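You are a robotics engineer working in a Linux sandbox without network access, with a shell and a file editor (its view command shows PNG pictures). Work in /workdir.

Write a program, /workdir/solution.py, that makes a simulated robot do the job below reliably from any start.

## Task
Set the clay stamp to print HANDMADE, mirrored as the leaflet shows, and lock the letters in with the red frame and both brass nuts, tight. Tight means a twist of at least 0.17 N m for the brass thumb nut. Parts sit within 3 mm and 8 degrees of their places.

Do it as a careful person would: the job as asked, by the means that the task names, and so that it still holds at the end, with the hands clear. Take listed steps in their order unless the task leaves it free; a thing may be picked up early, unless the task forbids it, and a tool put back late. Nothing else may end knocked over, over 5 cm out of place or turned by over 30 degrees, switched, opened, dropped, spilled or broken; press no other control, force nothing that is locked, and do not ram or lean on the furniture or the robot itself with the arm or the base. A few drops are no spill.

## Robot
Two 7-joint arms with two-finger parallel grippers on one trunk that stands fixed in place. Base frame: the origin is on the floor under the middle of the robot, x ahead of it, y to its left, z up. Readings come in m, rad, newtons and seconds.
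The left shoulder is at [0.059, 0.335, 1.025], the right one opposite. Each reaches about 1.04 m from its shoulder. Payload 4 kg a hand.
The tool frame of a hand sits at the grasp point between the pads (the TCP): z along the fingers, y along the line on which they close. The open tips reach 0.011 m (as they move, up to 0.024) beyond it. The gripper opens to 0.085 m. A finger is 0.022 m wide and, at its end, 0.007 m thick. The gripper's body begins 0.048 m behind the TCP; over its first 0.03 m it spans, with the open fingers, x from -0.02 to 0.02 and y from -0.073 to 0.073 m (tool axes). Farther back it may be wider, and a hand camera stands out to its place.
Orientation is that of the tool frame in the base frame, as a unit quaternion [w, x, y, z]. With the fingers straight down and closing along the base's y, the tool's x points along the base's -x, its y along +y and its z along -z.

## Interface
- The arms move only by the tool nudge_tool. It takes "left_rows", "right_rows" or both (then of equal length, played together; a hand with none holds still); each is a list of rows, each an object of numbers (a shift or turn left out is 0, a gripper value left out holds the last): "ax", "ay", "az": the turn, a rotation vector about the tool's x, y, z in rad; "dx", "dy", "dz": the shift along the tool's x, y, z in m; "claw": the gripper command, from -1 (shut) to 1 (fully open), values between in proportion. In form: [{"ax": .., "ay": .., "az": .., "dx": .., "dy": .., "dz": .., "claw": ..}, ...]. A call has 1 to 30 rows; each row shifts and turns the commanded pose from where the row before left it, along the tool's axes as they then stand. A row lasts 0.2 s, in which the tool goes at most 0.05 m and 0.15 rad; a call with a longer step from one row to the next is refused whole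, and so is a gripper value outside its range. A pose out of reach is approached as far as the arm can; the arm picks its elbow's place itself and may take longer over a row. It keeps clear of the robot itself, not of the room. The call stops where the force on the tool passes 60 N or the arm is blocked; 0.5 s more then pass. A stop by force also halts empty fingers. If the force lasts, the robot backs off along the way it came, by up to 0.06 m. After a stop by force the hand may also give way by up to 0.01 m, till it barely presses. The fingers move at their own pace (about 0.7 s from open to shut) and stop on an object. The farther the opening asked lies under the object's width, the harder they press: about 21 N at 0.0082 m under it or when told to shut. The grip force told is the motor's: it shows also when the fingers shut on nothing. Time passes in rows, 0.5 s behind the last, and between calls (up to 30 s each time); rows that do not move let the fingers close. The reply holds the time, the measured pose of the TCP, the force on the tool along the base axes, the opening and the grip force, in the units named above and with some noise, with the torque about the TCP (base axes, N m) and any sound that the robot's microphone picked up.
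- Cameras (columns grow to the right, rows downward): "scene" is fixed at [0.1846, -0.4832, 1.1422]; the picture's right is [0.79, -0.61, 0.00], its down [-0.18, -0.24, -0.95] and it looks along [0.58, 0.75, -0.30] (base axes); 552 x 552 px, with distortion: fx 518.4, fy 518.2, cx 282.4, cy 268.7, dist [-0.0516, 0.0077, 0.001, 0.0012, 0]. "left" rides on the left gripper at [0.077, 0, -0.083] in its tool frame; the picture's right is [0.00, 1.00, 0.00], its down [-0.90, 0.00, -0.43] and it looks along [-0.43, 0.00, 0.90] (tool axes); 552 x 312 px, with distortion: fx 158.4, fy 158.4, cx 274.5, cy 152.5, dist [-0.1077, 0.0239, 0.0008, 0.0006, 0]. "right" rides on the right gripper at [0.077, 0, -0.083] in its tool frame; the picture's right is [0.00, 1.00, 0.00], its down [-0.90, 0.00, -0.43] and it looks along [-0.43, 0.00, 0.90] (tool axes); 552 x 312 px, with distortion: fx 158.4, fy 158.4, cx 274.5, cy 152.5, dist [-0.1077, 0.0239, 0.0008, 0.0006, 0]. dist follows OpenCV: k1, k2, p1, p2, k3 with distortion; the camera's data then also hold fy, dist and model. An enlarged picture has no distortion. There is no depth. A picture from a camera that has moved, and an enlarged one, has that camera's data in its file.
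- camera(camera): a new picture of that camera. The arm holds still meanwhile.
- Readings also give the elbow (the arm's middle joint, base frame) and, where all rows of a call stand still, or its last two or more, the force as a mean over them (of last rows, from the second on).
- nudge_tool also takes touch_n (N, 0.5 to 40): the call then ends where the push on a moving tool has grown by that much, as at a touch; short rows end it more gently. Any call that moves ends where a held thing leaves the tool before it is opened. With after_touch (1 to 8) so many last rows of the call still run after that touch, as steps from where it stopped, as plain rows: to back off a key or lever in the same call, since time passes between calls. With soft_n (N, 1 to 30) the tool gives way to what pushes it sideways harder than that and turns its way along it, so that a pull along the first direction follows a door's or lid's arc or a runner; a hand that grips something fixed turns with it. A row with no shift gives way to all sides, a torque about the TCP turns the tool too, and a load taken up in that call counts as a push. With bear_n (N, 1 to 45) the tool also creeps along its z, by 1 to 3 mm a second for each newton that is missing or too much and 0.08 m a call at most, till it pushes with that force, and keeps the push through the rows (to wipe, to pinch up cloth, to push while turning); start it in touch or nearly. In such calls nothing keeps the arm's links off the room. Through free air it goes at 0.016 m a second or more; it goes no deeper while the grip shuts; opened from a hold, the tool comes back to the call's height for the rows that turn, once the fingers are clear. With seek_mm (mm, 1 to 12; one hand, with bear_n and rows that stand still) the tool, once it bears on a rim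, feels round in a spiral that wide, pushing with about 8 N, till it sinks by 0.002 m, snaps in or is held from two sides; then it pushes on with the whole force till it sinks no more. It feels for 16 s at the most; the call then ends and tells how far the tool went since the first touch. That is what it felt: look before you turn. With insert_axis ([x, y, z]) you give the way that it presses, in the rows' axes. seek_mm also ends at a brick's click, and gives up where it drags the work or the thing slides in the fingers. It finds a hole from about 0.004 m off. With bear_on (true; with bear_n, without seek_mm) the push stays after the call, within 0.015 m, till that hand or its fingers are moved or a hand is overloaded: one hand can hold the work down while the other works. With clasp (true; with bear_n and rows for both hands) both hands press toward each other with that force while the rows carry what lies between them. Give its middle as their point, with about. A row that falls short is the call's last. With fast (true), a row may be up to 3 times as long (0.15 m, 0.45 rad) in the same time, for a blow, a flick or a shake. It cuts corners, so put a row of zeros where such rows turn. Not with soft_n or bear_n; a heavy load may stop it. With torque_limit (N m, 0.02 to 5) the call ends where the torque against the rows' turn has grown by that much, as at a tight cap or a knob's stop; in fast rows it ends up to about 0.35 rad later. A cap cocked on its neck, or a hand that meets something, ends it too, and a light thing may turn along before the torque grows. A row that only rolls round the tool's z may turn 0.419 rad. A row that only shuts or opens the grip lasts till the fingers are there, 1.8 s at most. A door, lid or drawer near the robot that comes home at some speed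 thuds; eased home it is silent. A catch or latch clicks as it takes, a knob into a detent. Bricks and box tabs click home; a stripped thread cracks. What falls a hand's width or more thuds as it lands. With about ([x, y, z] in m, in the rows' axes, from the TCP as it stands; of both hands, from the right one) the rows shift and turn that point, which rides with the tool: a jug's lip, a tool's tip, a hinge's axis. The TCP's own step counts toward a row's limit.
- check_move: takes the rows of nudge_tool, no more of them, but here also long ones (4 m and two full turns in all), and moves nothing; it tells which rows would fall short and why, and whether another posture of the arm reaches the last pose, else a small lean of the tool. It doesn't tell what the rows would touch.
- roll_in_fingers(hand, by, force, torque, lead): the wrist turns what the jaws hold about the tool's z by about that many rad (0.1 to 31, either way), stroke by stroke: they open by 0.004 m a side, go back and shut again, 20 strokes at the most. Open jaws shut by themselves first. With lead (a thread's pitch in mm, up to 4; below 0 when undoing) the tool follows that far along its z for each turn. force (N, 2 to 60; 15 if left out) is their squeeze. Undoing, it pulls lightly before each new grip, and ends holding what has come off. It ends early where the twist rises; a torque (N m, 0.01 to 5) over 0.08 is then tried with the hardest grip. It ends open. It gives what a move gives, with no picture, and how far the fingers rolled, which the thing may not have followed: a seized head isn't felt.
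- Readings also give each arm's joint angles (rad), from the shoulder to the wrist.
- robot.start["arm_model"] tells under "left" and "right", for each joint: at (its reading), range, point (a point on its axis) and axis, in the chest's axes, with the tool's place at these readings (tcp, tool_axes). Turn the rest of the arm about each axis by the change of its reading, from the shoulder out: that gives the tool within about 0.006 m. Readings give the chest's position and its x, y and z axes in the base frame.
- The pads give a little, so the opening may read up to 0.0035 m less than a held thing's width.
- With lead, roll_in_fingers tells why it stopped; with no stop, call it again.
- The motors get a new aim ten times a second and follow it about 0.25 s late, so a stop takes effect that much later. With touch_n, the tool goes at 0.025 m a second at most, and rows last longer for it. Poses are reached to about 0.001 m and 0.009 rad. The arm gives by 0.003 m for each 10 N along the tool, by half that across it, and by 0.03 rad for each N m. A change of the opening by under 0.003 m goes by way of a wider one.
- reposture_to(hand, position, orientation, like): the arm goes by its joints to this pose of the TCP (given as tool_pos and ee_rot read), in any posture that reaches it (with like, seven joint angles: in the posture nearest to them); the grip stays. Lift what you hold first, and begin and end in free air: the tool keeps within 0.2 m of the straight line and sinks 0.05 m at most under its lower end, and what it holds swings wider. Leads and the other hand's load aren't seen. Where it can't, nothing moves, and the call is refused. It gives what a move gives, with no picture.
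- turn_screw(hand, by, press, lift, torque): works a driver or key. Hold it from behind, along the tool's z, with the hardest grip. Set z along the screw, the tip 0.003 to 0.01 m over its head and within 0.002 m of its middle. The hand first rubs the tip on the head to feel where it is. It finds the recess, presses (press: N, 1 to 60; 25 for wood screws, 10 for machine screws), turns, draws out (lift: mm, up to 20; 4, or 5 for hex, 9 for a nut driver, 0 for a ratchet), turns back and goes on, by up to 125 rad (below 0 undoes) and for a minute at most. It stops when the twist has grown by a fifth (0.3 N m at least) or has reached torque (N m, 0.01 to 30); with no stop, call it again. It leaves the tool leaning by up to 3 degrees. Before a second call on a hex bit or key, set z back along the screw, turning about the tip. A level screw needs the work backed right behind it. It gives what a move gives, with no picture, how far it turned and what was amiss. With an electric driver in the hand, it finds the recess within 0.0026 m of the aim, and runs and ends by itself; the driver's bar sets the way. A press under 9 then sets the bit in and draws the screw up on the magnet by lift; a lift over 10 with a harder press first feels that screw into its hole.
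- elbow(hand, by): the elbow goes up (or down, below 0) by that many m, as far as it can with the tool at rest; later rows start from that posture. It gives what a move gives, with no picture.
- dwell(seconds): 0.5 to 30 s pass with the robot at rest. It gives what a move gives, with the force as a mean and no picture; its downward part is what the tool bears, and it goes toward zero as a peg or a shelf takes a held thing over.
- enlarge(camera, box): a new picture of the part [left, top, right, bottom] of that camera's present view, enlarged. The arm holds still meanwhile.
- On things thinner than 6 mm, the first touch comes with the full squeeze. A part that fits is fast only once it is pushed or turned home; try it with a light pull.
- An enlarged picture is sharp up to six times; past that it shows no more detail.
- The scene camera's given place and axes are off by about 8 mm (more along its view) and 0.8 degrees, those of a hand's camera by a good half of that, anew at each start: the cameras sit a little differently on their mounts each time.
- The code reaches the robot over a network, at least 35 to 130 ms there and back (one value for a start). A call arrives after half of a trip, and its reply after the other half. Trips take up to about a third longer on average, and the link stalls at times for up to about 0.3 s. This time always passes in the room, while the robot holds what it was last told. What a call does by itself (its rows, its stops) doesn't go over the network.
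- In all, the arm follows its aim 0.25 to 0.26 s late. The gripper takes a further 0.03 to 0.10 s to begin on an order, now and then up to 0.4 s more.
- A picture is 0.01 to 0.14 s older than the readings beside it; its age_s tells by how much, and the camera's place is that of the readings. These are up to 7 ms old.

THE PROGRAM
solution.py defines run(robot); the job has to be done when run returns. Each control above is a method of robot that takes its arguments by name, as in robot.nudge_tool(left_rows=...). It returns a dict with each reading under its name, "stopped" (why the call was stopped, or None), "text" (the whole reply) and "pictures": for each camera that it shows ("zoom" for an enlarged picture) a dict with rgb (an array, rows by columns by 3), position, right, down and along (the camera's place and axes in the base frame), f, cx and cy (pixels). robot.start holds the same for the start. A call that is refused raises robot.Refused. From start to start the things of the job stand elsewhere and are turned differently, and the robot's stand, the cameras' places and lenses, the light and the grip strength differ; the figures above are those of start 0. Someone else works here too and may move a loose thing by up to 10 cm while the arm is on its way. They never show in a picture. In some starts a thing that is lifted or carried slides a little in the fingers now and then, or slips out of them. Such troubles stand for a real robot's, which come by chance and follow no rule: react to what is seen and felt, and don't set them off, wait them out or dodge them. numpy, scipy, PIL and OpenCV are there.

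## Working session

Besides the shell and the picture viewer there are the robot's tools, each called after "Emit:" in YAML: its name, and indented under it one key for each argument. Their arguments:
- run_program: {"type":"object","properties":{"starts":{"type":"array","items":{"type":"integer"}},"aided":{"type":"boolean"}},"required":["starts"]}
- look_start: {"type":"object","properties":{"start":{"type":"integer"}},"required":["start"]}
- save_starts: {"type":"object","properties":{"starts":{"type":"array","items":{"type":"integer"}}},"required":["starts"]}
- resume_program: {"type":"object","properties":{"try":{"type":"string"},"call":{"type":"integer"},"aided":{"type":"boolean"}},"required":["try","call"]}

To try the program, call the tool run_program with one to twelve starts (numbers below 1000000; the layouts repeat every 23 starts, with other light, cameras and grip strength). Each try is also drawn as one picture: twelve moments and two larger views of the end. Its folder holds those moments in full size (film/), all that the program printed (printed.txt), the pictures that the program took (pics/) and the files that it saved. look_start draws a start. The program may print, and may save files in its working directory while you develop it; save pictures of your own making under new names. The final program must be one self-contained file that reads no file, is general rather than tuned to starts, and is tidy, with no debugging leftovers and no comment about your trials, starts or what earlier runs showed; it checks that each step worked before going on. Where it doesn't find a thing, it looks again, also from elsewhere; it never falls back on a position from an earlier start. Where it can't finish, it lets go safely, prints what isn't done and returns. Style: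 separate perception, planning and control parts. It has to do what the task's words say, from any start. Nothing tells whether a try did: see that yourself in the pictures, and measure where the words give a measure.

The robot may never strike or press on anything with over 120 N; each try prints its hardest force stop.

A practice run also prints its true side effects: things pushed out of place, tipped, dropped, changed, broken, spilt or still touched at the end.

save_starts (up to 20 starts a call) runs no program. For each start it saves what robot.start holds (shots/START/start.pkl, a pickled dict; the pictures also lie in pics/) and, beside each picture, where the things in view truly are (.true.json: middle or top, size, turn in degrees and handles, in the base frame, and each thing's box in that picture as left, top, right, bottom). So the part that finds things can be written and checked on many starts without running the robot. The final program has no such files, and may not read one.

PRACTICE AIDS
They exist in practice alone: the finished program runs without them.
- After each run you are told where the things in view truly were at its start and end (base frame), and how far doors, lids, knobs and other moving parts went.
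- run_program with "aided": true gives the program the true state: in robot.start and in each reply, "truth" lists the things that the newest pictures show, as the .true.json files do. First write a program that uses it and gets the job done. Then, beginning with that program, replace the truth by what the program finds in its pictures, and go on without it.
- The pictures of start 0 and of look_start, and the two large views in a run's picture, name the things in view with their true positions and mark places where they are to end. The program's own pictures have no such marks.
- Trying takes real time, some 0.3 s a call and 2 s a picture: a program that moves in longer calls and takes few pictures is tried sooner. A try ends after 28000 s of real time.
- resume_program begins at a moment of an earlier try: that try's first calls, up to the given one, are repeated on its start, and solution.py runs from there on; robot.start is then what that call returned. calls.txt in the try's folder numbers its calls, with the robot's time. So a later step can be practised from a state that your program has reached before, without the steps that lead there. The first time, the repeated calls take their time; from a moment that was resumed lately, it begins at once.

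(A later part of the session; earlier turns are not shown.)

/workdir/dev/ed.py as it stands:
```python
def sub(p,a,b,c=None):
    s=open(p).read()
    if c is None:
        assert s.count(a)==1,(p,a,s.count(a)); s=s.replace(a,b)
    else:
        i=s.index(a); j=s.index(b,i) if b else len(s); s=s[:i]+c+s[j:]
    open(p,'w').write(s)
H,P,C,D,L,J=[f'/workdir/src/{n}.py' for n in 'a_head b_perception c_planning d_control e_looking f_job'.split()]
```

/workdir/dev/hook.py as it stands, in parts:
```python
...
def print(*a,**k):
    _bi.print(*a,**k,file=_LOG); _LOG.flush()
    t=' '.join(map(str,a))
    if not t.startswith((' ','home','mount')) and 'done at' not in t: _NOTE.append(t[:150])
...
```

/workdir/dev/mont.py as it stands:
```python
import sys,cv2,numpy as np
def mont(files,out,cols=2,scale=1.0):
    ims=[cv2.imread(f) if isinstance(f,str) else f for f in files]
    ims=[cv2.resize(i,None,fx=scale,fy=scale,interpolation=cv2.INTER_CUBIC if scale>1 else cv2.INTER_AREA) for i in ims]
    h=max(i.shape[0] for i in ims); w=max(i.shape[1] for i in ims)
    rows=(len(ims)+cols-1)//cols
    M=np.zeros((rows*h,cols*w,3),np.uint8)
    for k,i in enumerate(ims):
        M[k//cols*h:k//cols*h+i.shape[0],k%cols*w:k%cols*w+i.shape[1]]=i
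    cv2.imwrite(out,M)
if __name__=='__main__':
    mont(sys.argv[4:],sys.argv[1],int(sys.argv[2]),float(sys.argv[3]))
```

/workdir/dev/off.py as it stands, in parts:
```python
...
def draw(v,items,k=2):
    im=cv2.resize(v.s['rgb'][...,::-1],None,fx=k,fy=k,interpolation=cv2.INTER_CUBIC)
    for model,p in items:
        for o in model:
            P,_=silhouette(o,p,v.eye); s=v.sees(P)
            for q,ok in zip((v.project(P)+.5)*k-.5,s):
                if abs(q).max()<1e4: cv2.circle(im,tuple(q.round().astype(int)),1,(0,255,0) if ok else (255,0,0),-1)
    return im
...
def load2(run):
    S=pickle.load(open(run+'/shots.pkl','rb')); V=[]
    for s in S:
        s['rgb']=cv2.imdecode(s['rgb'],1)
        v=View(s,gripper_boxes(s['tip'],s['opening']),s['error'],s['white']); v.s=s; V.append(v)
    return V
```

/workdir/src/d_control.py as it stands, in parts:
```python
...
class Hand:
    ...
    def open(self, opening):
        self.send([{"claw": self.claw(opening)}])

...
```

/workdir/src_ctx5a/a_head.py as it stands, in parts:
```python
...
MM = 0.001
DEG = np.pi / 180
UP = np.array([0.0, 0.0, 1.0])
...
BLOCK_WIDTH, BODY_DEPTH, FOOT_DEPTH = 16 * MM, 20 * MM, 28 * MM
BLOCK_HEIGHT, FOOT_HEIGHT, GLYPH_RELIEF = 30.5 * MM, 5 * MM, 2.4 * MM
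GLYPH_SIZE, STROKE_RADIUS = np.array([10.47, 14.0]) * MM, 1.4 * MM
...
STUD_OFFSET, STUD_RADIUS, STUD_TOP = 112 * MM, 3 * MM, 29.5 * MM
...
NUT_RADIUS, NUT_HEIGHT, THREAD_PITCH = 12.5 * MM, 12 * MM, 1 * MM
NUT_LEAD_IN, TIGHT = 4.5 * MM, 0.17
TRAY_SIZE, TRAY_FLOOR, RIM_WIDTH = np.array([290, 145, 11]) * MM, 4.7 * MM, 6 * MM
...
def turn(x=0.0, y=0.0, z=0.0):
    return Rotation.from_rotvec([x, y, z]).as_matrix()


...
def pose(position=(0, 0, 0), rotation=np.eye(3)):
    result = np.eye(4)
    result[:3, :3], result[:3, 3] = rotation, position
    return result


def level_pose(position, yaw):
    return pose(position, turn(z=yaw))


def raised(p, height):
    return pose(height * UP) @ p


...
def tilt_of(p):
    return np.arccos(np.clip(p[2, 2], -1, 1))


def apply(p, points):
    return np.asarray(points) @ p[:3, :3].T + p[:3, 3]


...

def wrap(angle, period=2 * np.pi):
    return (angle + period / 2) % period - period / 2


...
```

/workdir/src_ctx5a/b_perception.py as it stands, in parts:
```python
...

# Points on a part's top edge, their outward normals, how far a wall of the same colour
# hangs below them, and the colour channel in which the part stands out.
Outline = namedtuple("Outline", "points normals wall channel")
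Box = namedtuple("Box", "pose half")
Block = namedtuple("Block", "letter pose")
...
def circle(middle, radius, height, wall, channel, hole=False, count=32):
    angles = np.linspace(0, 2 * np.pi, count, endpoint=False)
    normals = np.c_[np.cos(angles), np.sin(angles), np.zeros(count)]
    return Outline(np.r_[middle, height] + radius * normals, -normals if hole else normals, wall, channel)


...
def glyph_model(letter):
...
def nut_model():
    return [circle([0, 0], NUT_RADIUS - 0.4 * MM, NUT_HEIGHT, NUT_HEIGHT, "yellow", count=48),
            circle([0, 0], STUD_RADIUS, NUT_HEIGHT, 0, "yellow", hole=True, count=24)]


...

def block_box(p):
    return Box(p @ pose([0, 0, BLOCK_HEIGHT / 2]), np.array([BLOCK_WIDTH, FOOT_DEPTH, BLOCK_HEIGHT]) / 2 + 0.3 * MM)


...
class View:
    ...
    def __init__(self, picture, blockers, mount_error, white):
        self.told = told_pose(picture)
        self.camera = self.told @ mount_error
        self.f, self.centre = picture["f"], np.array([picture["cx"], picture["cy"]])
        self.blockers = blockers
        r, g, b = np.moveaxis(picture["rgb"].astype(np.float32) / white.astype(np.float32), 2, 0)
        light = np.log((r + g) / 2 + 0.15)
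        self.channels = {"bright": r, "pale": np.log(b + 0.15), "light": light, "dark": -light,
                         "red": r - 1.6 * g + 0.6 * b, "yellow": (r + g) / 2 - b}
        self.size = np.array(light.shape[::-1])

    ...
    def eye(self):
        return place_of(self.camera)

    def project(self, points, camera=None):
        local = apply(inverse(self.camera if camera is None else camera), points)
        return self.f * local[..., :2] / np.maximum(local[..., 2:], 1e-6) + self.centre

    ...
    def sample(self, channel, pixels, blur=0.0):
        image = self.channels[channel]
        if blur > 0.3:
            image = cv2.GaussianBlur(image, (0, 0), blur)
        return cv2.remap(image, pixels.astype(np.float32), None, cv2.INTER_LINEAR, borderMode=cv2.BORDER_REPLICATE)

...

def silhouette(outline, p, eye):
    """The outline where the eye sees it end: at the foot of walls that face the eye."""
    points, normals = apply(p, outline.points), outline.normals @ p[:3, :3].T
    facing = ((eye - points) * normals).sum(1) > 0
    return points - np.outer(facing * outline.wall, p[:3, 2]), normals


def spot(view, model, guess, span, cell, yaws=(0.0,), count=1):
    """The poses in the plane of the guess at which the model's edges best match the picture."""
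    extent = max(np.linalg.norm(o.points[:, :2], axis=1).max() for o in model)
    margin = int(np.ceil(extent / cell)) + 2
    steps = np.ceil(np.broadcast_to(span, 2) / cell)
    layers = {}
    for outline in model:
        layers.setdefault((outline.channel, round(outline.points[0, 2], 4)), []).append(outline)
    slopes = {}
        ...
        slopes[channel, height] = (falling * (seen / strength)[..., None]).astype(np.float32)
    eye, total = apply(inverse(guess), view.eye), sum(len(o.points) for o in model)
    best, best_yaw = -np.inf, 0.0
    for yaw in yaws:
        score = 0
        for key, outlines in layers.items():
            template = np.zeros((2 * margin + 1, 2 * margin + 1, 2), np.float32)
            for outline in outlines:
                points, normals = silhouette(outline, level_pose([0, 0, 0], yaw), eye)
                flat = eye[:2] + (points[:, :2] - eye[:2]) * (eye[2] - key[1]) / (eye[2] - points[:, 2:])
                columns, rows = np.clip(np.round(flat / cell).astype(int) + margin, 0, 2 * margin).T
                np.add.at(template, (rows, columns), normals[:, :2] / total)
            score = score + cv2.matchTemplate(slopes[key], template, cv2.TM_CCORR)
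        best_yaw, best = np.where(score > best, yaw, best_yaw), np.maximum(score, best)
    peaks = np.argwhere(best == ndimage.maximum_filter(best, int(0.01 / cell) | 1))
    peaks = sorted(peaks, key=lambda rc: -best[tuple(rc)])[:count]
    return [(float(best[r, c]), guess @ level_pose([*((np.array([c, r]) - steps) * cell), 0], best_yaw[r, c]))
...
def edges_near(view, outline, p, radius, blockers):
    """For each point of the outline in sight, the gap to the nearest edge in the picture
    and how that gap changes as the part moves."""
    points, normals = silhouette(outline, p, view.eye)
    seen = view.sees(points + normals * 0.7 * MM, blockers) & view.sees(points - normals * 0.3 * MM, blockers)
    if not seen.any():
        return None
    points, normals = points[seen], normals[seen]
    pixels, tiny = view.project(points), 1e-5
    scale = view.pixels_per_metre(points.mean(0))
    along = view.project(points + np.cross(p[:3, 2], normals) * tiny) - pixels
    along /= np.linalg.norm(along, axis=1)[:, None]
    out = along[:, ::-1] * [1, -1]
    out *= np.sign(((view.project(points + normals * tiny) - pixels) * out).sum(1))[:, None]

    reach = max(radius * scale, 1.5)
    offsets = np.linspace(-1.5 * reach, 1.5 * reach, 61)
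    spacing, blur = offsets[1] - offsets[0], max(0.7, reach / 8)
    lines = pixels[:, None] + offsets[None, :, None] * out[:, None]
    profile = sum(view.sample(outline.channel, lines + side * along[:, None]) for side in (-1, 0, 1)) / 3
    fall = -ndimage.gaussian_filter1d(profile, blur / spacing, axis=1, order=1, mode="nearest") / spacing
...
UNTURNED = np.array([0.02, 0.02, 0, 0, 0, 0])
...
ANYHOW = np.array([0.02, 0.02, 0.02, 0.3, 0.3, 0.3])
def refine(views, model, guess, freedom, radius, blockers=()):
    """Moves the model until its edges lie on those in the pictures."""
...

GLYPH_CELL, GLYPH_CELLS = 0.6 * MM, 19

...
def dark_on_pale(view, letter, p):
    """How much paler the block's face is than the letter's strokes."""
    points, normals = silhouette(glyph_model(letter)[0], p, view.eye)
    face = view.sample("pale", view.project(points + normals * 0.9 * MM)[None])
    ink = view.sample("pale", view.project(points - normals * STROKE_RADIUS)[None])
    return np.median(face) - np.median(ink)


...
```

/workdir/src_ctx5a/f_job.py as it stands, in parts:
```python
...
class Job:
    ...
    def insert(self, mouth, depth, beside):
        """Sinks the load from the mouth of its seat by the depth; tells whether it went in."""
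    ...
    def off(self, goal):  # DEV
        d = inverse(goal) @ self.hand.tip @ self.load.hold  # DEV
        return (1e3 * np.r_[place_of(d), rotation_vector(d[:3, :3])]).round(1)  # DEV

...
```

View /workdir/pics/m1.png

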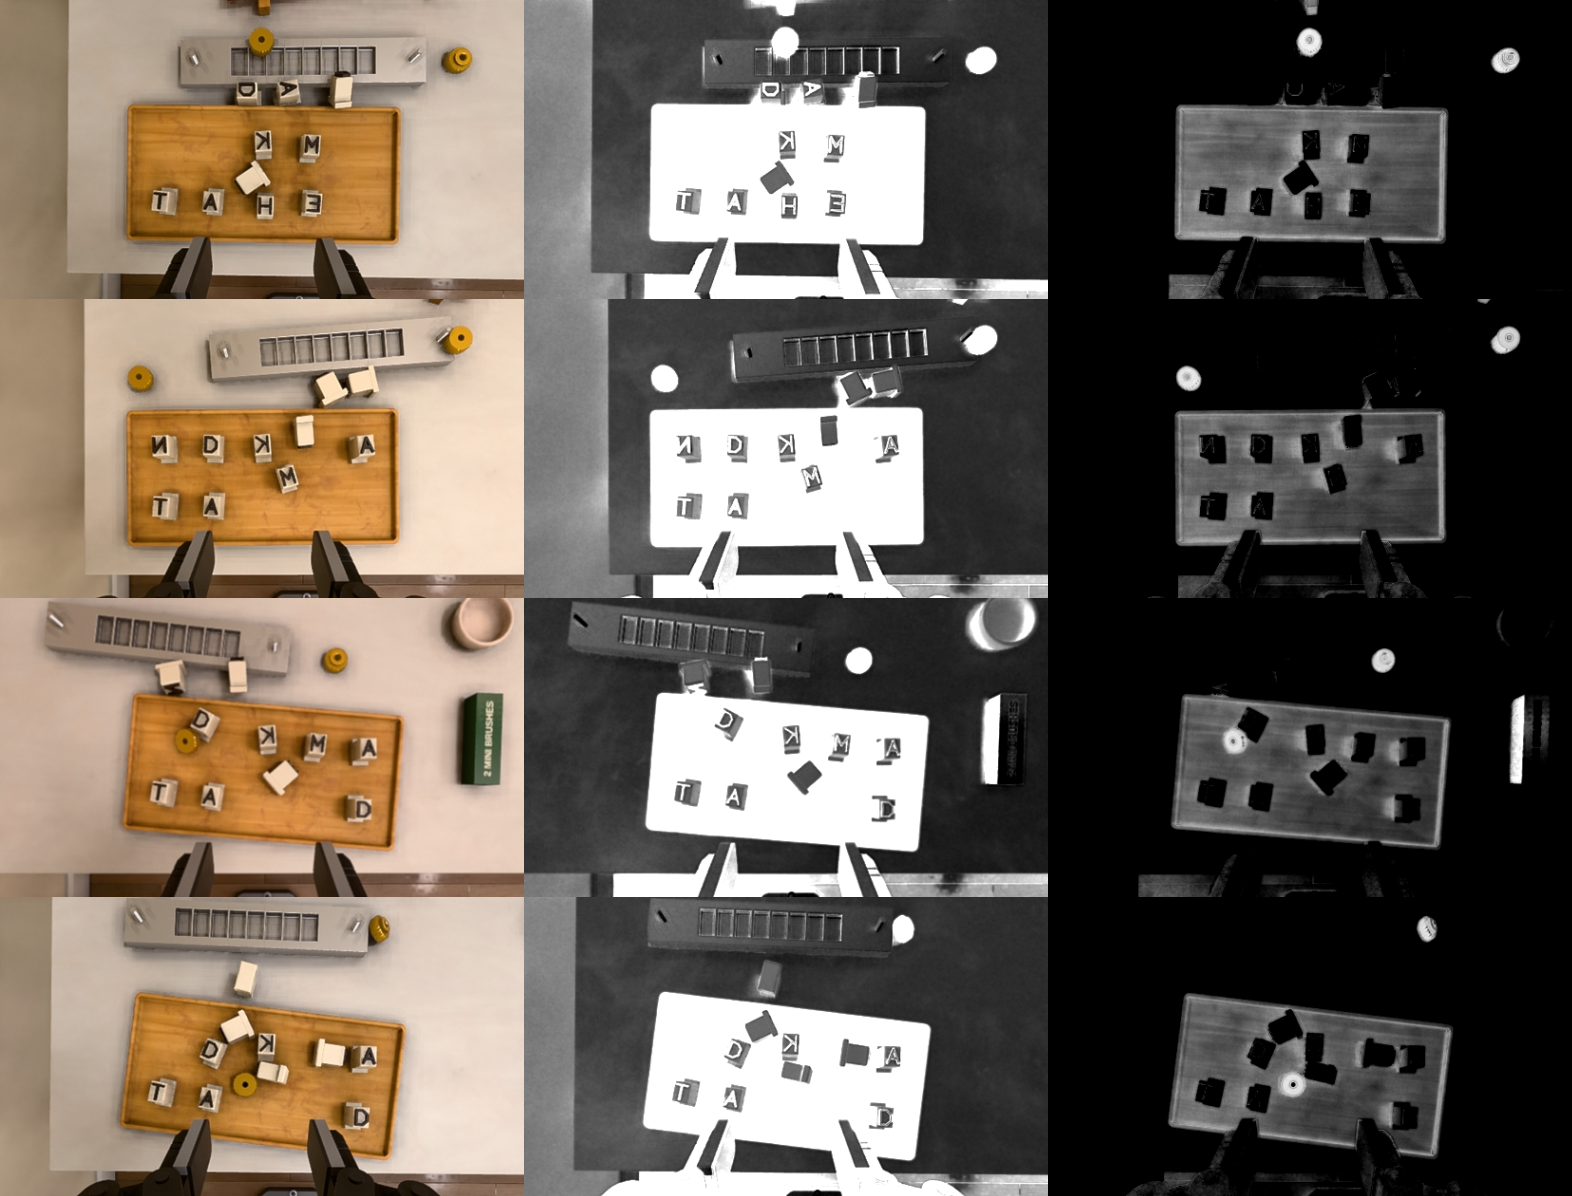

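```bash
cd /workdir; python3 - <<'E'
import sys; sys.path.insert(0,'dev')
from ed import *
sub(H,'''NUT_LEAD_IN, TIGHT''','''COLLAR_RADIUS, COLLAR_HEIGHT = 7.5 * MM, 3 * MM
NUT_LEAD_IN, TIGHT''')
sub(H,'''def wrap(angle''','''def unit(vectors):
    return vectors / np.linalg.norm(vectors, axis=-1, keepdims=True)


def wrap(angle''')
sub(P,'''# Points on a part's top edge, their outward''','''Box = namedtuple''','''class Outline(namedtuple("Outline", "points normals wall channel")):
    """Points on a part's top edge, their outward normals, how far a wall of the same colour
    hangs below them, and the colour channel in which the part stands out."""

    def seen_from(self, eye, p):
        """Points, normals and tangents where the eye sees the part end: at the foot of walls that face it."""
        points, normals = apply(p, self.points), self.normals @ p[:3, :3].T
        facing = ((eye - points) * normals).sum(1) > 0
        return points - np.outer(facing * self.wall, p[:3, 2]), normals, np.cross(p[:3, 2], normals)


class Solid(namedtuple("Solid", "pieces middle channel attitudes")):
    """A part that may lie any way up: the corners of its convex pieces, the middle of where it is
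    gripped, its colour channel and the turns from upright at which to look for it."""

    def seen_from(self, eye, p):
        """Points, normals and tangents of its contour."""
        rims = []
        for piece in self.pieces:
            rays = apply(p, piece) - eye
            rays = rays[cv2.convexHull(np.float32(rays[:, :2] / rays[:, 2:]), returnPoints=False).ravel()]
            sides = np.roll(rays, -1, axis=0) - rays
            rims.append((rays, sides, unit(np.cross(rays, sides))))
        found = []
        for (rays, sides, normals), other in zip(rims, rims[::-1]):
            counts = np.round(np.linalg.norm(sides, axis=1) / (1.5 * MM)).astype(int)
            side = np.repeat(np.arange(len(rays)), counts)
            along = (np.arange(len(side)) - (np.cumsum(counts) - counts)[side] + 0.5) / counts[side]
            points = rays[side] + along[:, None] * sides[side]
            free = ((points + 0.7 * MM * normals[side]) @ other[2].T > 0).any(1)
            found.append((eye + points[free], normals[side][free], unit(sides[side][free])))
        return tuple(map(np.concatenate, zip(*found)))

    def lowest(self, p):
        return apply(p, np.concatenate(self.pieces))[:, 2].min()

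    def resting(self, attitude):
        """Its pose when it lies on a floor at the origin."""
        p = pose(rotation=attitude) @ pose(-self.middle)
        return raised(p, -self.lowest(p))

    def outline(self, p):
        points, normals, _ = self.seen_from(0.2 * UP, p)
        return [Outline(points, unit(normals * [1, 1, 0]), 0, self.channel)]


''')
sub(P,'''def block_box(p):''','''def prism(corners, bottom, top):
    return np.array([(x, y, z) for x, y in corners for z in (bottom, top)])


@lru_cache(None)
def block_solid():
    corners, tilts = np.array([(-1, -1), (-1, 1), (1, 1), (1, -1)]) / 2, np.arange(0, 181, 20) * DEG
    pieces = (prism(corners * [BLOCK_WIDTH, FOOT_DEPTH], 0, FOOT_HEIGHT),
              prism(corners * [BLOCK_WIDTH, BODY_DEPTH], 0, BLOCK_HEIGHT - GLYPH_RELIEF))
    attitudes = [turn(y=tilt) @ turn(z=spin) for tilt in [90 * DEG, *tilts] for spin in (0, np.pi / 2)]
    return Solid(pieces, 19 * MM * UP, "pale", attitudes)


@lru_cache(None)
def nut_solid():
    corners = circle([0, 0], 1, 0, 0, None, count=24).points[:, :2]
    pieces = prism(corners * COLLAR_RADIUS, 0, NUT_HEIGHT), prism(corners * (NUT_RADIUS - 0.3 * MM), COLLAR_HEIGHT, NUT_HEIGHT)
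    attitudes = [turn(y=tilt * DEG) for tilt in (0, 90, 25, 45, 65, 115, 135)]
    return Solid(pieces, (COLLAR_HEIGHT + NUT_HEIGHT) / 2 * UP, "brass", attitudes)


def block_box(p):''')
sub(P,'''"yellow": (r + g) / 2 - b}''','''"yellow": (r + g) / 2 - b, "brass": (g - b) / (r + 0.1)}''')
sub(P,'''def silhouette(outline, p, eye):''','''def spot(''','')
sub(P,"points, normals = silhouette(outline, level_pose([0, 0, 0], yaw), eye)","points, normals, _ = outline.seen_from(eye, level_pose([0, 0, 0], yaw))")
sub(P,"    points, normals = silhouette(outline, p, view.eye)\n","    points, normals, tangents = outline.seen_from(view.eye, p)\n")
sub(P,'''    along = view.project(points + np.cross(p[:3, 2], normals) * tiny) - pixels
    along /= np.linalg.norm(along, axis=1)[:, None]
''','''    along = unit(view.project(points + tangents[seen] * tiny) - pixels)
''')
sub(P,"points, normals = silhouette(glyph_model(letter)[0], p, view.eye)","points, normals, _ = glyph_model(letter)[0].seen_from(view.eye, p)")
sub(P,'''GLYPH_CELL, GLYPH_CELLS =''','''def fit_solid(views, solid, place):
    """The pose of a part that lies on a floor near the place; the first view is from straight above."""
    guesses = []
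    for attitude in solid.attitudes:
        rest = solid.resting(attitude)
        found = spot(views[0], solid.outline(rest), pose(place), 12 * MM, 0.8 * MM, np.arange(0, 360, 10) * DEG, count=1)
        for score, p in found:
            guesses += [(score, p @ rest), (score, p @ level_pose([0, 0, 0], np.pi) @ rest)]
    guesses.sort(key=lambda guess: -guess[0])
    fits = [refine(views, [solid], raised(p, height), ANYHOW, 3 * MM)
            for _, p in guesses[:14] for height in (0, 6 * MM)]
    fits.sort(key=lambda fit: -fit.agreement)
    fits = [refine(views, [solid], fit.pose, ANYHOW, 1.5 * MM) for fit in fits[:4]]
    return max(fits, key=lambda fit: fit.agreement)


GLYPH_CELL, GLYPH_CELLS =''')
sub('dev/off.py',"P,_=silhouette(o,p,v.eye)","P,_,_=o.seen_from(v.eye,p)")
E
cat > dev/t18.py <<'E'
from off import *
import re
from multiprocessing import Pool
def one(s):
    V=load2(f'runs/028_start{s}'); out=[]
    I=[i for i,v in enumerate(V) if v.s['tag']=='_main'][::2]
    T=[re.match(r'  (\w+).*?(\[.*?\]) (\d+) (\[.*\])',l).groups() for l in open(f'runs/028_start{s}/log.txt') if l.startswith(('  letter','  brass'))]
    for i,(n,c,tilt,ft) in zip(I,T):
        c=np.array(eval(c)); solid=block_solid() if n=='letter' else nut_solid()
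        floor=max(eval(ft)[0],.74)
        t=time.process_time(); f=fit_solid(V[i:i+2],solid,np.r_[c[:2]+[.003,-.002],floor])
        mid=apply(f.pose,[0,0,.01525 if n=='letter' else .006])
        out.append((f'{s} {n} {tilt} got {tilt_of(f.pose)/DEG:.0f} err {((mid-c)*1e3).round(1)} {f.agreement:.2f} {f.count} {time.process_time()-t:.1f}s',[draw(v,[([solid],f.pose)],1)[40:270,160:400] for v in V[i:i+2]]))
    return out
R=sum(Pool(4).map(one,(2,4,6,7,8,11,12,13)),[])
for r in R: print(r[0])
mont(sum([r[1] for r in R],[]),'pics/m1.png',10,0.66)
E
nproc; time python3 dev/t18.py
```

```text
2
2 letter 91 got 87 err [ 0.5  0.6 -0. ] 0.91 200 1.7s
2 letter 56 got 178 err [-5.9 -0.4 -9.4] 0.75 148 1.7s
2 brass 0 got 145 err [0.1 1.4 3.4] 0.98 118 0.8s
2 brass 180 got 12 err [ 0.3  0.  -3. ] 0.99 119 0.8s
4 letter 91 got 96 err [ 0.  -1.4 -1.8] 0.79 197 1.6s
4 letter 91 got 87 err [-0.3  0.3  0.8] 0.83 189 1.7s
4 letter 101 got 100 err [ 0.6 -0.8 -1.4] 0.89 225 1.7s
4 brass 0 got 24 err [ 0.9 -0.5  0.2] 1.00 120 0.9s
4 brass 0 got 13 err [ 0.  -0.1  0.6] 1.00 120 0.8s
6 letter 101 got 101 err [-0.4  0.2 -2.1] 0.89 225 1.6s
6 letter 91 got 86 err [-0.5  0.1 -0.1] 0.90 200 1.7s
6 letter 101 got 81 err [-2.  -2.1 -3.5] 0.80 182 1.8s
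6 brass 180 got 7 err [-0.3 -0.2 -2.2] 0.89 107 0.9s
6 brass 0 got 15 err [-0.1  0.1 -0.4] 0.93 112 0.8s
7 letter 101 got 101 err [ 0.2  0.1 -0.6] 0.89 225 1.7s
7 letter 90 got 89 err [ 0.6 -0.6 -1. ] 0.83 198 1.7s
7 brass 25 got 36 err [-0.5 -0.7  0.5] 1.00 120 0.9s
7 brass 90 got 87 err [-0.5  0.3  0.1] 0.95 140 0.9s
8 letter 129 got 136 err [0.1 0.3 0.2] 0.88 209 1.8s
8 letter 91 got 88 err [-0.1 -0.4  0.2] 0.94 209 1.6s
8 brass 0 got 18 err [ 0.8  0.5 -0.4] 1.00 120 0.8s
8 brass 0 got 15 err [ 0.7 -0.3 -0.2] 0.99 119 0.8s
11 letter 57 got 178 err [-5.1  0.  -8. ] 0.73 144 1.7s
11 letter 71 got 66 err [-0.5  0.2  0.7] 0.86 197 1.7s
11 letter 91 got 88 err [ 0.1  0.1 -0.1] 0.92 207 1.6s
11 brass 26 got 11 err [-0.6  0.3 -1.3] 0.97 116 0.7s
11 brass 180 got 11 err [ 0. -0. -4.] 1.00 120 0.7s
12 letter 91 got 89 err [-0.5  0.8 -1.2] 0.74 163 1.7s
12 brass 144 got 39 err [-2.6  0.3 -2.2] 0.90 113 0.8s
12 brass 0 got 149 err [-0.6 -0.1  3.3] 0.97 116 0.8s
13 letter 101 got 99 err [ 0.2 -0.9 -0.3] 0.79 207 1.6s
13 letter 180 got 174 err [ 1.1 -0.8 -0.7] 0.92 216 1.6s
13 letter 91 got 91 err [ 0.7 -0.3 -1.3] 0.87 218 1.5s
13 letter 91 got 86 err [0.  0.2 0.2] 0.89 196 1.5s
13 brass 0 got 4 err [-0.6 -0.   0.8] 0.91 109 0.7s
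13 brass 140 got 42 err [-0.5  1.9 -2.6] 1.00 123 0.7s
real	0m27.066s
user	0m48.960s
sys	0m1.203s
```

```bash
cd /workdir; ls runs | tail -3; grep -n "def fit_solid" -A18 src/b_perception.py
```

```text
028_start6
028_start7
028_start8
350:def fit_solid(views, solid, place):
351-    """The pose of a part that lies on a floor near the place; the first view is from straight above."""
352-    guesses = []
353-    for attitude in solid.attitudes:
354-        rest = solid.resting(attitude)
355-        found = spot(views[0], solid.outline(rest), pose(place), 12 * MM, 0.8 * MM, np.arange(0, 360, 10) * DEG, count=1)
356-        for score, p in found:
357-            guesses += [(score, p @ rest), (score, p @ level_pose([0, 0, 0], np.pi) @ rest)]
358-    guesses.sort(key=lambda guess: -guess[0])
359-    fits = [refine(views, [solid], raised(p, height), ANYHOW, 3 * MM)
360-            for _, p in guesses[:14] for height in (0, 6 * MM)]
361-    fits.sort(key=lambda fit: -fit.agreement)
362-    fits = [refine(views, [solid], fit.pose, ANYHOW, 1.5 * MM) for fit in fits[:4]]
363-    return max(fits, key=lambda fit: fit.agreement)
364-
365-
366-GLYPH_CELL, GLYPH_CELLS = 0.6 * MM, 19
367-
368-
```

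View /workdir/pics/m1.png

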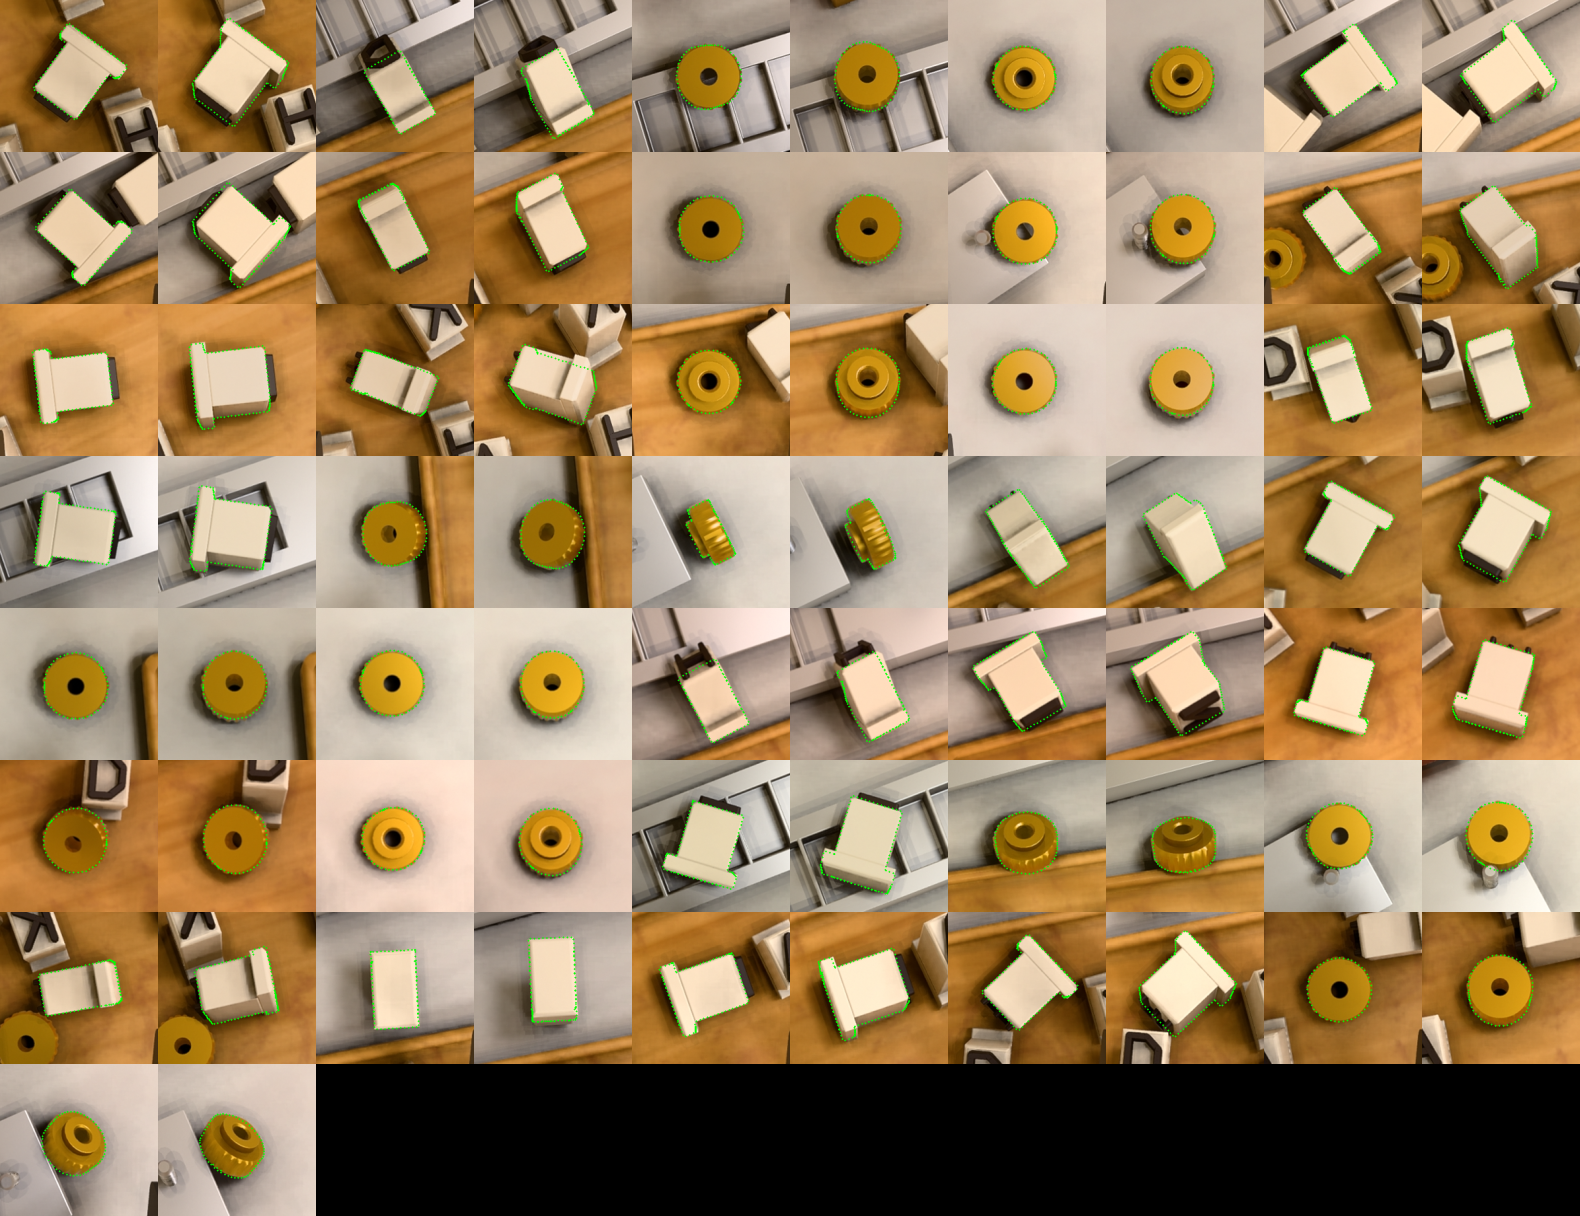

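```bash
cd /workdir; python3 - <<'E'
import sys; sys.path.insert(0,'dev')
from ed import *
sub(P,'''class Outline(''','''Box = namedtuple''','''class Outline(namedtuple("Outline", "points normals wall channel face", defaults=[0])):
    """Points on a part's top edge, their outward normals, how far a wall of the same colour
    hangs below them, and the colour channel in which the part stands out.

    With a face of 1 or -1 it can be seen only from the part's top or bottom."""

    def seen_from(self, eye, p):
        """Points, normals and tangents where the eye sees the part end: at the foot of walls that face it."""
        points, normals = apply(p, self.points), self.normals @ p[:3, :3].T
        if self.face:
            shown = self.face * unit(eye - points) @ p[:3, 2] > 0.35
            points, normals = points[shown], normals[shown]
        facing = ((eye - points) * normals).sum(1) > 0
        return points - np.outer(facing * self.wall, p[:3, 2]), normals, np.cross(p[:3, 2], normals)


class Solid(namedtuple("Solid", "pieces covers marks channel middle attitudes")):
    """A part that may lie any way up: the corners of its convex pieces and of those in another
    colour, outlines on its faces, its colour channel, the middle of where it is gripped, and the
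    turns from upright at which to look for it."""

    def seen_from(self, eye, p):
        """Points, normals and tangents of its contour."""
        rims = []
        for piece in self.pieces + self.covers:
            rays = apply(p, piece) - eye
            rays = rays[cv2.convexHull(np.float32(rays[:, :2] / rays[:, 2:]), returnPoints=False).ravel()]
            sides = np.roll(rays, -1, axis=0) - rays
            rims.append((rays, sides, unit(np.cross(rays, sides))))
        found = []
        for rays, sides, normals in rims[:len(self.pieces)]:
            counts = np.round(np.linalg.norm(sides, axis=1) / (1.5 * MM)).astype(int)
            side = np.repeat(np.arange(len(rays)), counts)
            along = (np.arange(len(side)) - (np.cumsum(counts) - counts)[side] + 0.5) / counts[side]
            points = rays[side] + along[:, None] * sides[side]
            free = np.all([((points + 0.7 * MM * normals[side]) @ rim[2].T > 0).any(1) for rim in rims], axis=0)
            found.append((eye + points[free], normals[side][free], unit(sides[side][free])))
        return tuple(map(np.concatenate, zip(*found)))

    def lowest(self, p):
        return apply(p, np.concatenate(self.pieces + self.covers))[:, 2].min()

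    def resting(self, attitude):
        """Its pose when it lies on a floor at the origin."""
        p = pose(rotation=attitude) @ pose(-self.middle)
        return raised(p, -self.lowest(p))

    def model_from_above(self, p):
        seen = [(*part.seen_from(0.2 * UP, p)[:2], part.channel) for part in [self, *self.marks]]
        return [Outline(points, unit(normals * [1, 1, 0]), 0, channel) for points, normals, channel in seen if len(points)]


''')
sub(P,'''@lru_cache(None)
def block_solid''','''def block_box''','''@lru_cache(None)
def block_solid():
    corners, top = np.array([(-1, -1), (-1, 1), (1, 1), (1, -1)]) / 2, BLOCK_HEIGHT - GLYPH_RELIEF
    pieces = [prism(corners * [BLOCK_WIDTH, FOOT_DEPTH], 0, FOOT_HEIGHT), prism(corners * [BLOCK_WIDTH, BODY_DEPTH], 0, top)]
    glyph = prism(corners * (GLYPH_SIZE + 2 * STROKE_RADIUS), top, BLOCK_HEIGHT)
    attitudes = [turn(y=tilt * DEG) @ turn(z=spin) for tilt in (90, 100, 180, 20, 40, 60, 80, 120, 140, 160) for spin in (0, np.pi / 2)]
    return Solid(pieces, [glyph], [], "pale", 19 * MM * UP, attitudes)


@lru_cache(None)
def nut_solid():
    corners = circle([0, 0], 1, 0, 0, None, count=24).points[:, :2]
    pieces = [prism(corners * COLLAR_RADIUS, 0, NUT_HEIGHT), prism(corners * (NUT_RADIUS - 0.3 * MM), COLLAR_HEIGHT, NUT_HEIGHT)]
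    marks = [circle([0, 0], STUD_RADIUS, NUT_HEIGHT, 0, "brass", hole=True, count=24)._replace(face=1),
             circle([0, 0], STUD_RADIUS + 0.6 * MM, 0, 0, "brass", hole=True, count=24)._replace(face=-1),
             circle([0, 0], COLLAR_RADIUS, 0, 0, "light")._replace(face=-1)]
    attitudes = [turn(y=tilt * DEG) for tilt in (0, 90, 180, 25, 45, 65, 115, 135, 155)]
    return Solid(pieces, [], marks, "brass", (COLLAR_HEIGHT + NUT_HEIGHT) / 2 * UP, attitudes)


''')
sub(P,'''def fit_solid(''','''GLYPH_CELL, GLYPH''','''def fit_solid(views, solid, place):
    """The fit of a part that lies on a floor near the place; the first view is from straight above."""
    def merit(fit):
        return fit.count * (2 - 1 / max(fit.agreement, 0.01)) if fit.count else -np.inf

    model, guesses = [solid, *solid.marks], []
    for attitude in solid.attitudes:
        rest = solid.resting(attitude)
        for yaws in np.arange(0, 360, 10).reshape(2, -1) * DEG:
            (score, p), = spot(views[0], solid.model_from_above(rest), pose(place), 12 * MM, 0.8 * MM, yaws)
            guesses.append((score, p @ rest))
    guesses.sort(key=lambda guess: -guess[0])
    fits = [refine(views, model, raised(p, height), ANYHOW, 3 * MM) for _, p in guesses[:20] for height in (0, 6 * MM)]
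    return max((refine(views, model, fit.pose, ANYHOW, 1.5 * MM) for fit in sorted(fits, key=merit)[-5:]), key=merit)


''')
s=open('dev/t18.py').read().replace("[([solid],f.pose)]","[([solid,*solid.marks],f.pose)]").replace("Pool(4)","Pool(2)"); open('dev/t18.py','w').write(s)
sub('dev/off.py',"P,_,_=o.seen_from(v.eye,p); s","P,_,_=o.seen_from(v.eye,p)\n            if not len(P): continue\n            s")
E
time python3 dev/t18.py | sort -k2,2 -k3,3n
```

```text
12 brass 0 got 6 err [ 0.4 -0.4 -0.5] 0.96 162 2.1s
13 brass 0 got 2 err [-0.4 -0.1  0.4] 0.92 144 2.0s
2 brass 0 got 4 err [ 0.2  0.  -0.4] 0.92 154 2.1s
4 brass 0 got 6 err [ 0.5 -0.8 -1. ] 0.97 163 2.1s
4 brass 0 got 6 err [-0.  -0.1  0.7] 0.96 162 2.2s
6 brass 0 got 7 err [-0.1  0.1 -0.5] 0.89 149 2.2s
8 brass 0 got 6 err [ 0.4 -0.5 -0.6] 1.00 168 2.2s
8 brass 0 got 6 err [ 0.6  0.3 -0.2] 0.95 160 2.1s
7 brass 25 got 29 err [-0.5 -0.6 -0.1] 0.79 133 2.2s
11 brass 26 got 23 err [-0.5  0.1 -0.6] 0.95 160 2.2s
7 brass 90 got 87 err [-0.5  0.3  0.1] 0.93 138 2.1s
13 brass 140 got 141 err [ 0.1  0.2 -0.1] 0.78 186 2.1s
12 brass 144 got 145 err [-1.   0.2 -0.3] 0.65 156 2.2s
11 brass 180 got 6 err [-0.6  0.4 -2.3] 0.95 160 2.2s
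2 brass 180 got 6 err [-0.5  0.7 -1.6] 0.93 157 2.1s
6 brass 180 got 6 err [-0.3 -0.2 -2. ] 0.88 147 2.1s
2 letter 56 got 166 err [-3.1 -0.3 -7.6] 0.80 196 1.8s
11 letter 57 got 163 err [-1.9  0.1 -5.4] 0.79 189 1.7s
11 letter 71 got 66 err [-0.4  0.2  0.6] 0.89 186 1.8s
7 letter 90 got 89 err [ 0.5 -0.6 -0.8] 0.82 173 1.8s
11 letter 91 got 102 err [ 0.1 -0.1  2. ] 0.88 184 1.8s
12 letter 91 got 90 err [-0.7  0.5 -0.2] 0.79 160 1.8s
13 letter 91 got 86 err [-0.   0.3  0.4] 0.93 178 1.6s
13 letter 91 got 91 err [ 0.7 -0.4 -1.1] 0.86 197 1.7s
2 letter 91 got 99 err [0.7 0.2 0.3] 0.93 196 1.8s
4 letter 91 got 98 err [-0.1 -1.  -0.2] 0.79 177 1.8s
4 letter 91 got 98 err [-0.9 -0.1  0.4] 0.73 159 1.7s
6 letter 91 got 86 err [-0.6  0.1  0.3] 0.90 174 1.7s
8 letter 91 got 88 err [-0.2 -0.3  0.4] 0.94 187 1.7s
13 letter 101 got 102 err [ 0.2 -0.6 -0.3] 0.89 208 1.8s
4 letter 101 got 101 err [ 0.3 -0.7 -0.4] 0.91 206 1.7s
6 letter 101 got 102 err [-0.2  0.5 -0.4] 0.91 215 1.8s
6 letter 101 got 102 err [0.1 1.  0. ] 0.85 199 1.7s
7 letter 101 got 102 err [-0.1  0.2  0.3] 0.90 206 1.8s
8 letter 129 got 136 err [0.1 0.3 0.2] 0.88 210 1.7s
13 letter 180 got 165 err [-3.3 -0.6  2.7] 0.83 213 1.7s
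real	0m40.247s
user	1m11.539s
sys	0m0.788s
```

```bash
cd /workdir; cat > dev/t19.py <<'E'
from off import *
ims=[]
R=np.arange(1.5,14,.5)
print(' '*14,R)
for s,k,z in ((2,3,.74),(6,3,.7447),(11,4,.74),(4,3,.74),(13,4,.7447)):
    V=load2(f'runs/028_start{s}'); I=[i for i,v in enumerate(V) if v.s['tag']=='_main'][::2]; v=V[I[k]]
    (sc,p),=spot(v,nut_model(),pose([*v.eye[:2],z]),.01,.0005); p=refine([v],nut_model(),p,UNTURNED,MM).pose
    for ch in ('light','brass'):
        pts=np.array([apply(p,circle([0,0],r*MM,.012,0,None).points) for r in R])
        print(s,f'{ch:11}',np.median(v.sample(ch,v.project(pts)),axis=1).round(2))
    for w in (v,V[I[k]+1]):
        c=w.project(apply(p,[0,0,.008])).astype(int); ims.append(w.s['rgb'][c[1]-75:c[1]+75,c[0]-75:c[0]+75,::-1])
mont(ims[:8],'pics/m1.png',4,2.4)
E
python3 dev/t19.py
```

```text
               [ 1.5  2.   2.5  3.   3.5  4.   4.5  5.   5.5  6.   6.5  7.   7.5  8.   8.5  9.   9.5 10.  10.5 11.  11.5 12.  12.5 13.  13.5]
2 light       [-1.63 -1.65 -1.7  -1.17 -0.2  -0.12  0.27  0.31  0.31  0.31  0.31  0.31  0.28  0.14  0.24  0.25  0.26  0.26  0.26  0.27  0.13  0.01  0.06  0.12  0.15]
2 brass       [ 0.11  0.07  0.05  0.31  0.52  0.63  0.61  0.63  0.64  0.64  0.63  0.63  0.62  0.66  0.64  0.65  0.64  0.64  0.64  0.63  0.59  0.42  0.17 -0.01 -0.01]
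6 light       [-1.86 -1.87 -1.85 -1.16 -0.23 -0.11  0.08  0.11  0.11  0.11  0.11  0.11  0.09  0.02  0.03  0.04  0.04  0.05  0.06  0.07 -0.03 -0.24 -0.43 -0.51 -0.4 ]
6 brass       [0.01 0.01 0.01 0.33 0.54 0.62 0.61 0.62 0.62 0.62 0.62 0.62 0.61 0.64 0.63 0.63 0.63 0.63 0.63 0.61 0.57 0.53 0.48 0.46 0.45]
11 light       [-1.61 -1.65 -1.66 -0.95 -0.24 -0.11  0.22  0.26  0.27  0.27  0.27  0.26  0.23  0.12  0.19  0.21  0.22  0.21  0.22  0.22  0.11  0.    0.07  0.13  0.16]
11 brass       [ 0.07  0.04  0.02  0.33  0.48  0.63  0.59  0.6   0.61  0.61  0.61  0.61  0.6   0.64  0.61  0.62  0.62  0.62  0.62  0.6   0.54  0.36  0.07 -0.03 -0.04]
4 light       [-1.86 -1.87 -1.86 -1.31 -0.2  -0.12 -0.12 -0.11 -0.12 -0.12 -0.12 -0.12 -0.12 -0.12 -0.12 -0.12 -0.13 -0.13 -0.13 -0.13 -0.14 -0.25 -0.27 -0.23 -0.22]
4 brass       [0.02 0.01 0.01 0.3  0.52 0.64 0.65 0.65 0.65 0.65 0.64 0.65 0.65 0.65 0.64 0.64 0.64 0.65 0.64 0.64 0.61 0.49 0.31 0.06 0.01]
13 light       [-1.88 -1.89 -1.86 -1.35 -0.19 -0.1  -0.1  -0.1  -0.1  -0.1  -0.1  -0.1  -0.1  -0.09 -0.1  -0.1  -0.1  -0.1  -0.1  -0.1  -0.13 -0.34 -0.47 -0.75 -0.7 ]
13 brass       [0.   0.   0.01 0.25 0.54 0.63 0.63 0.63 0.63 0.63 0.63 0.63 0.63 0.63 0.63 0.63 0.63 0.63 0.63 0.63 0.59 0.55 0.46 0.42 0.41]
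```

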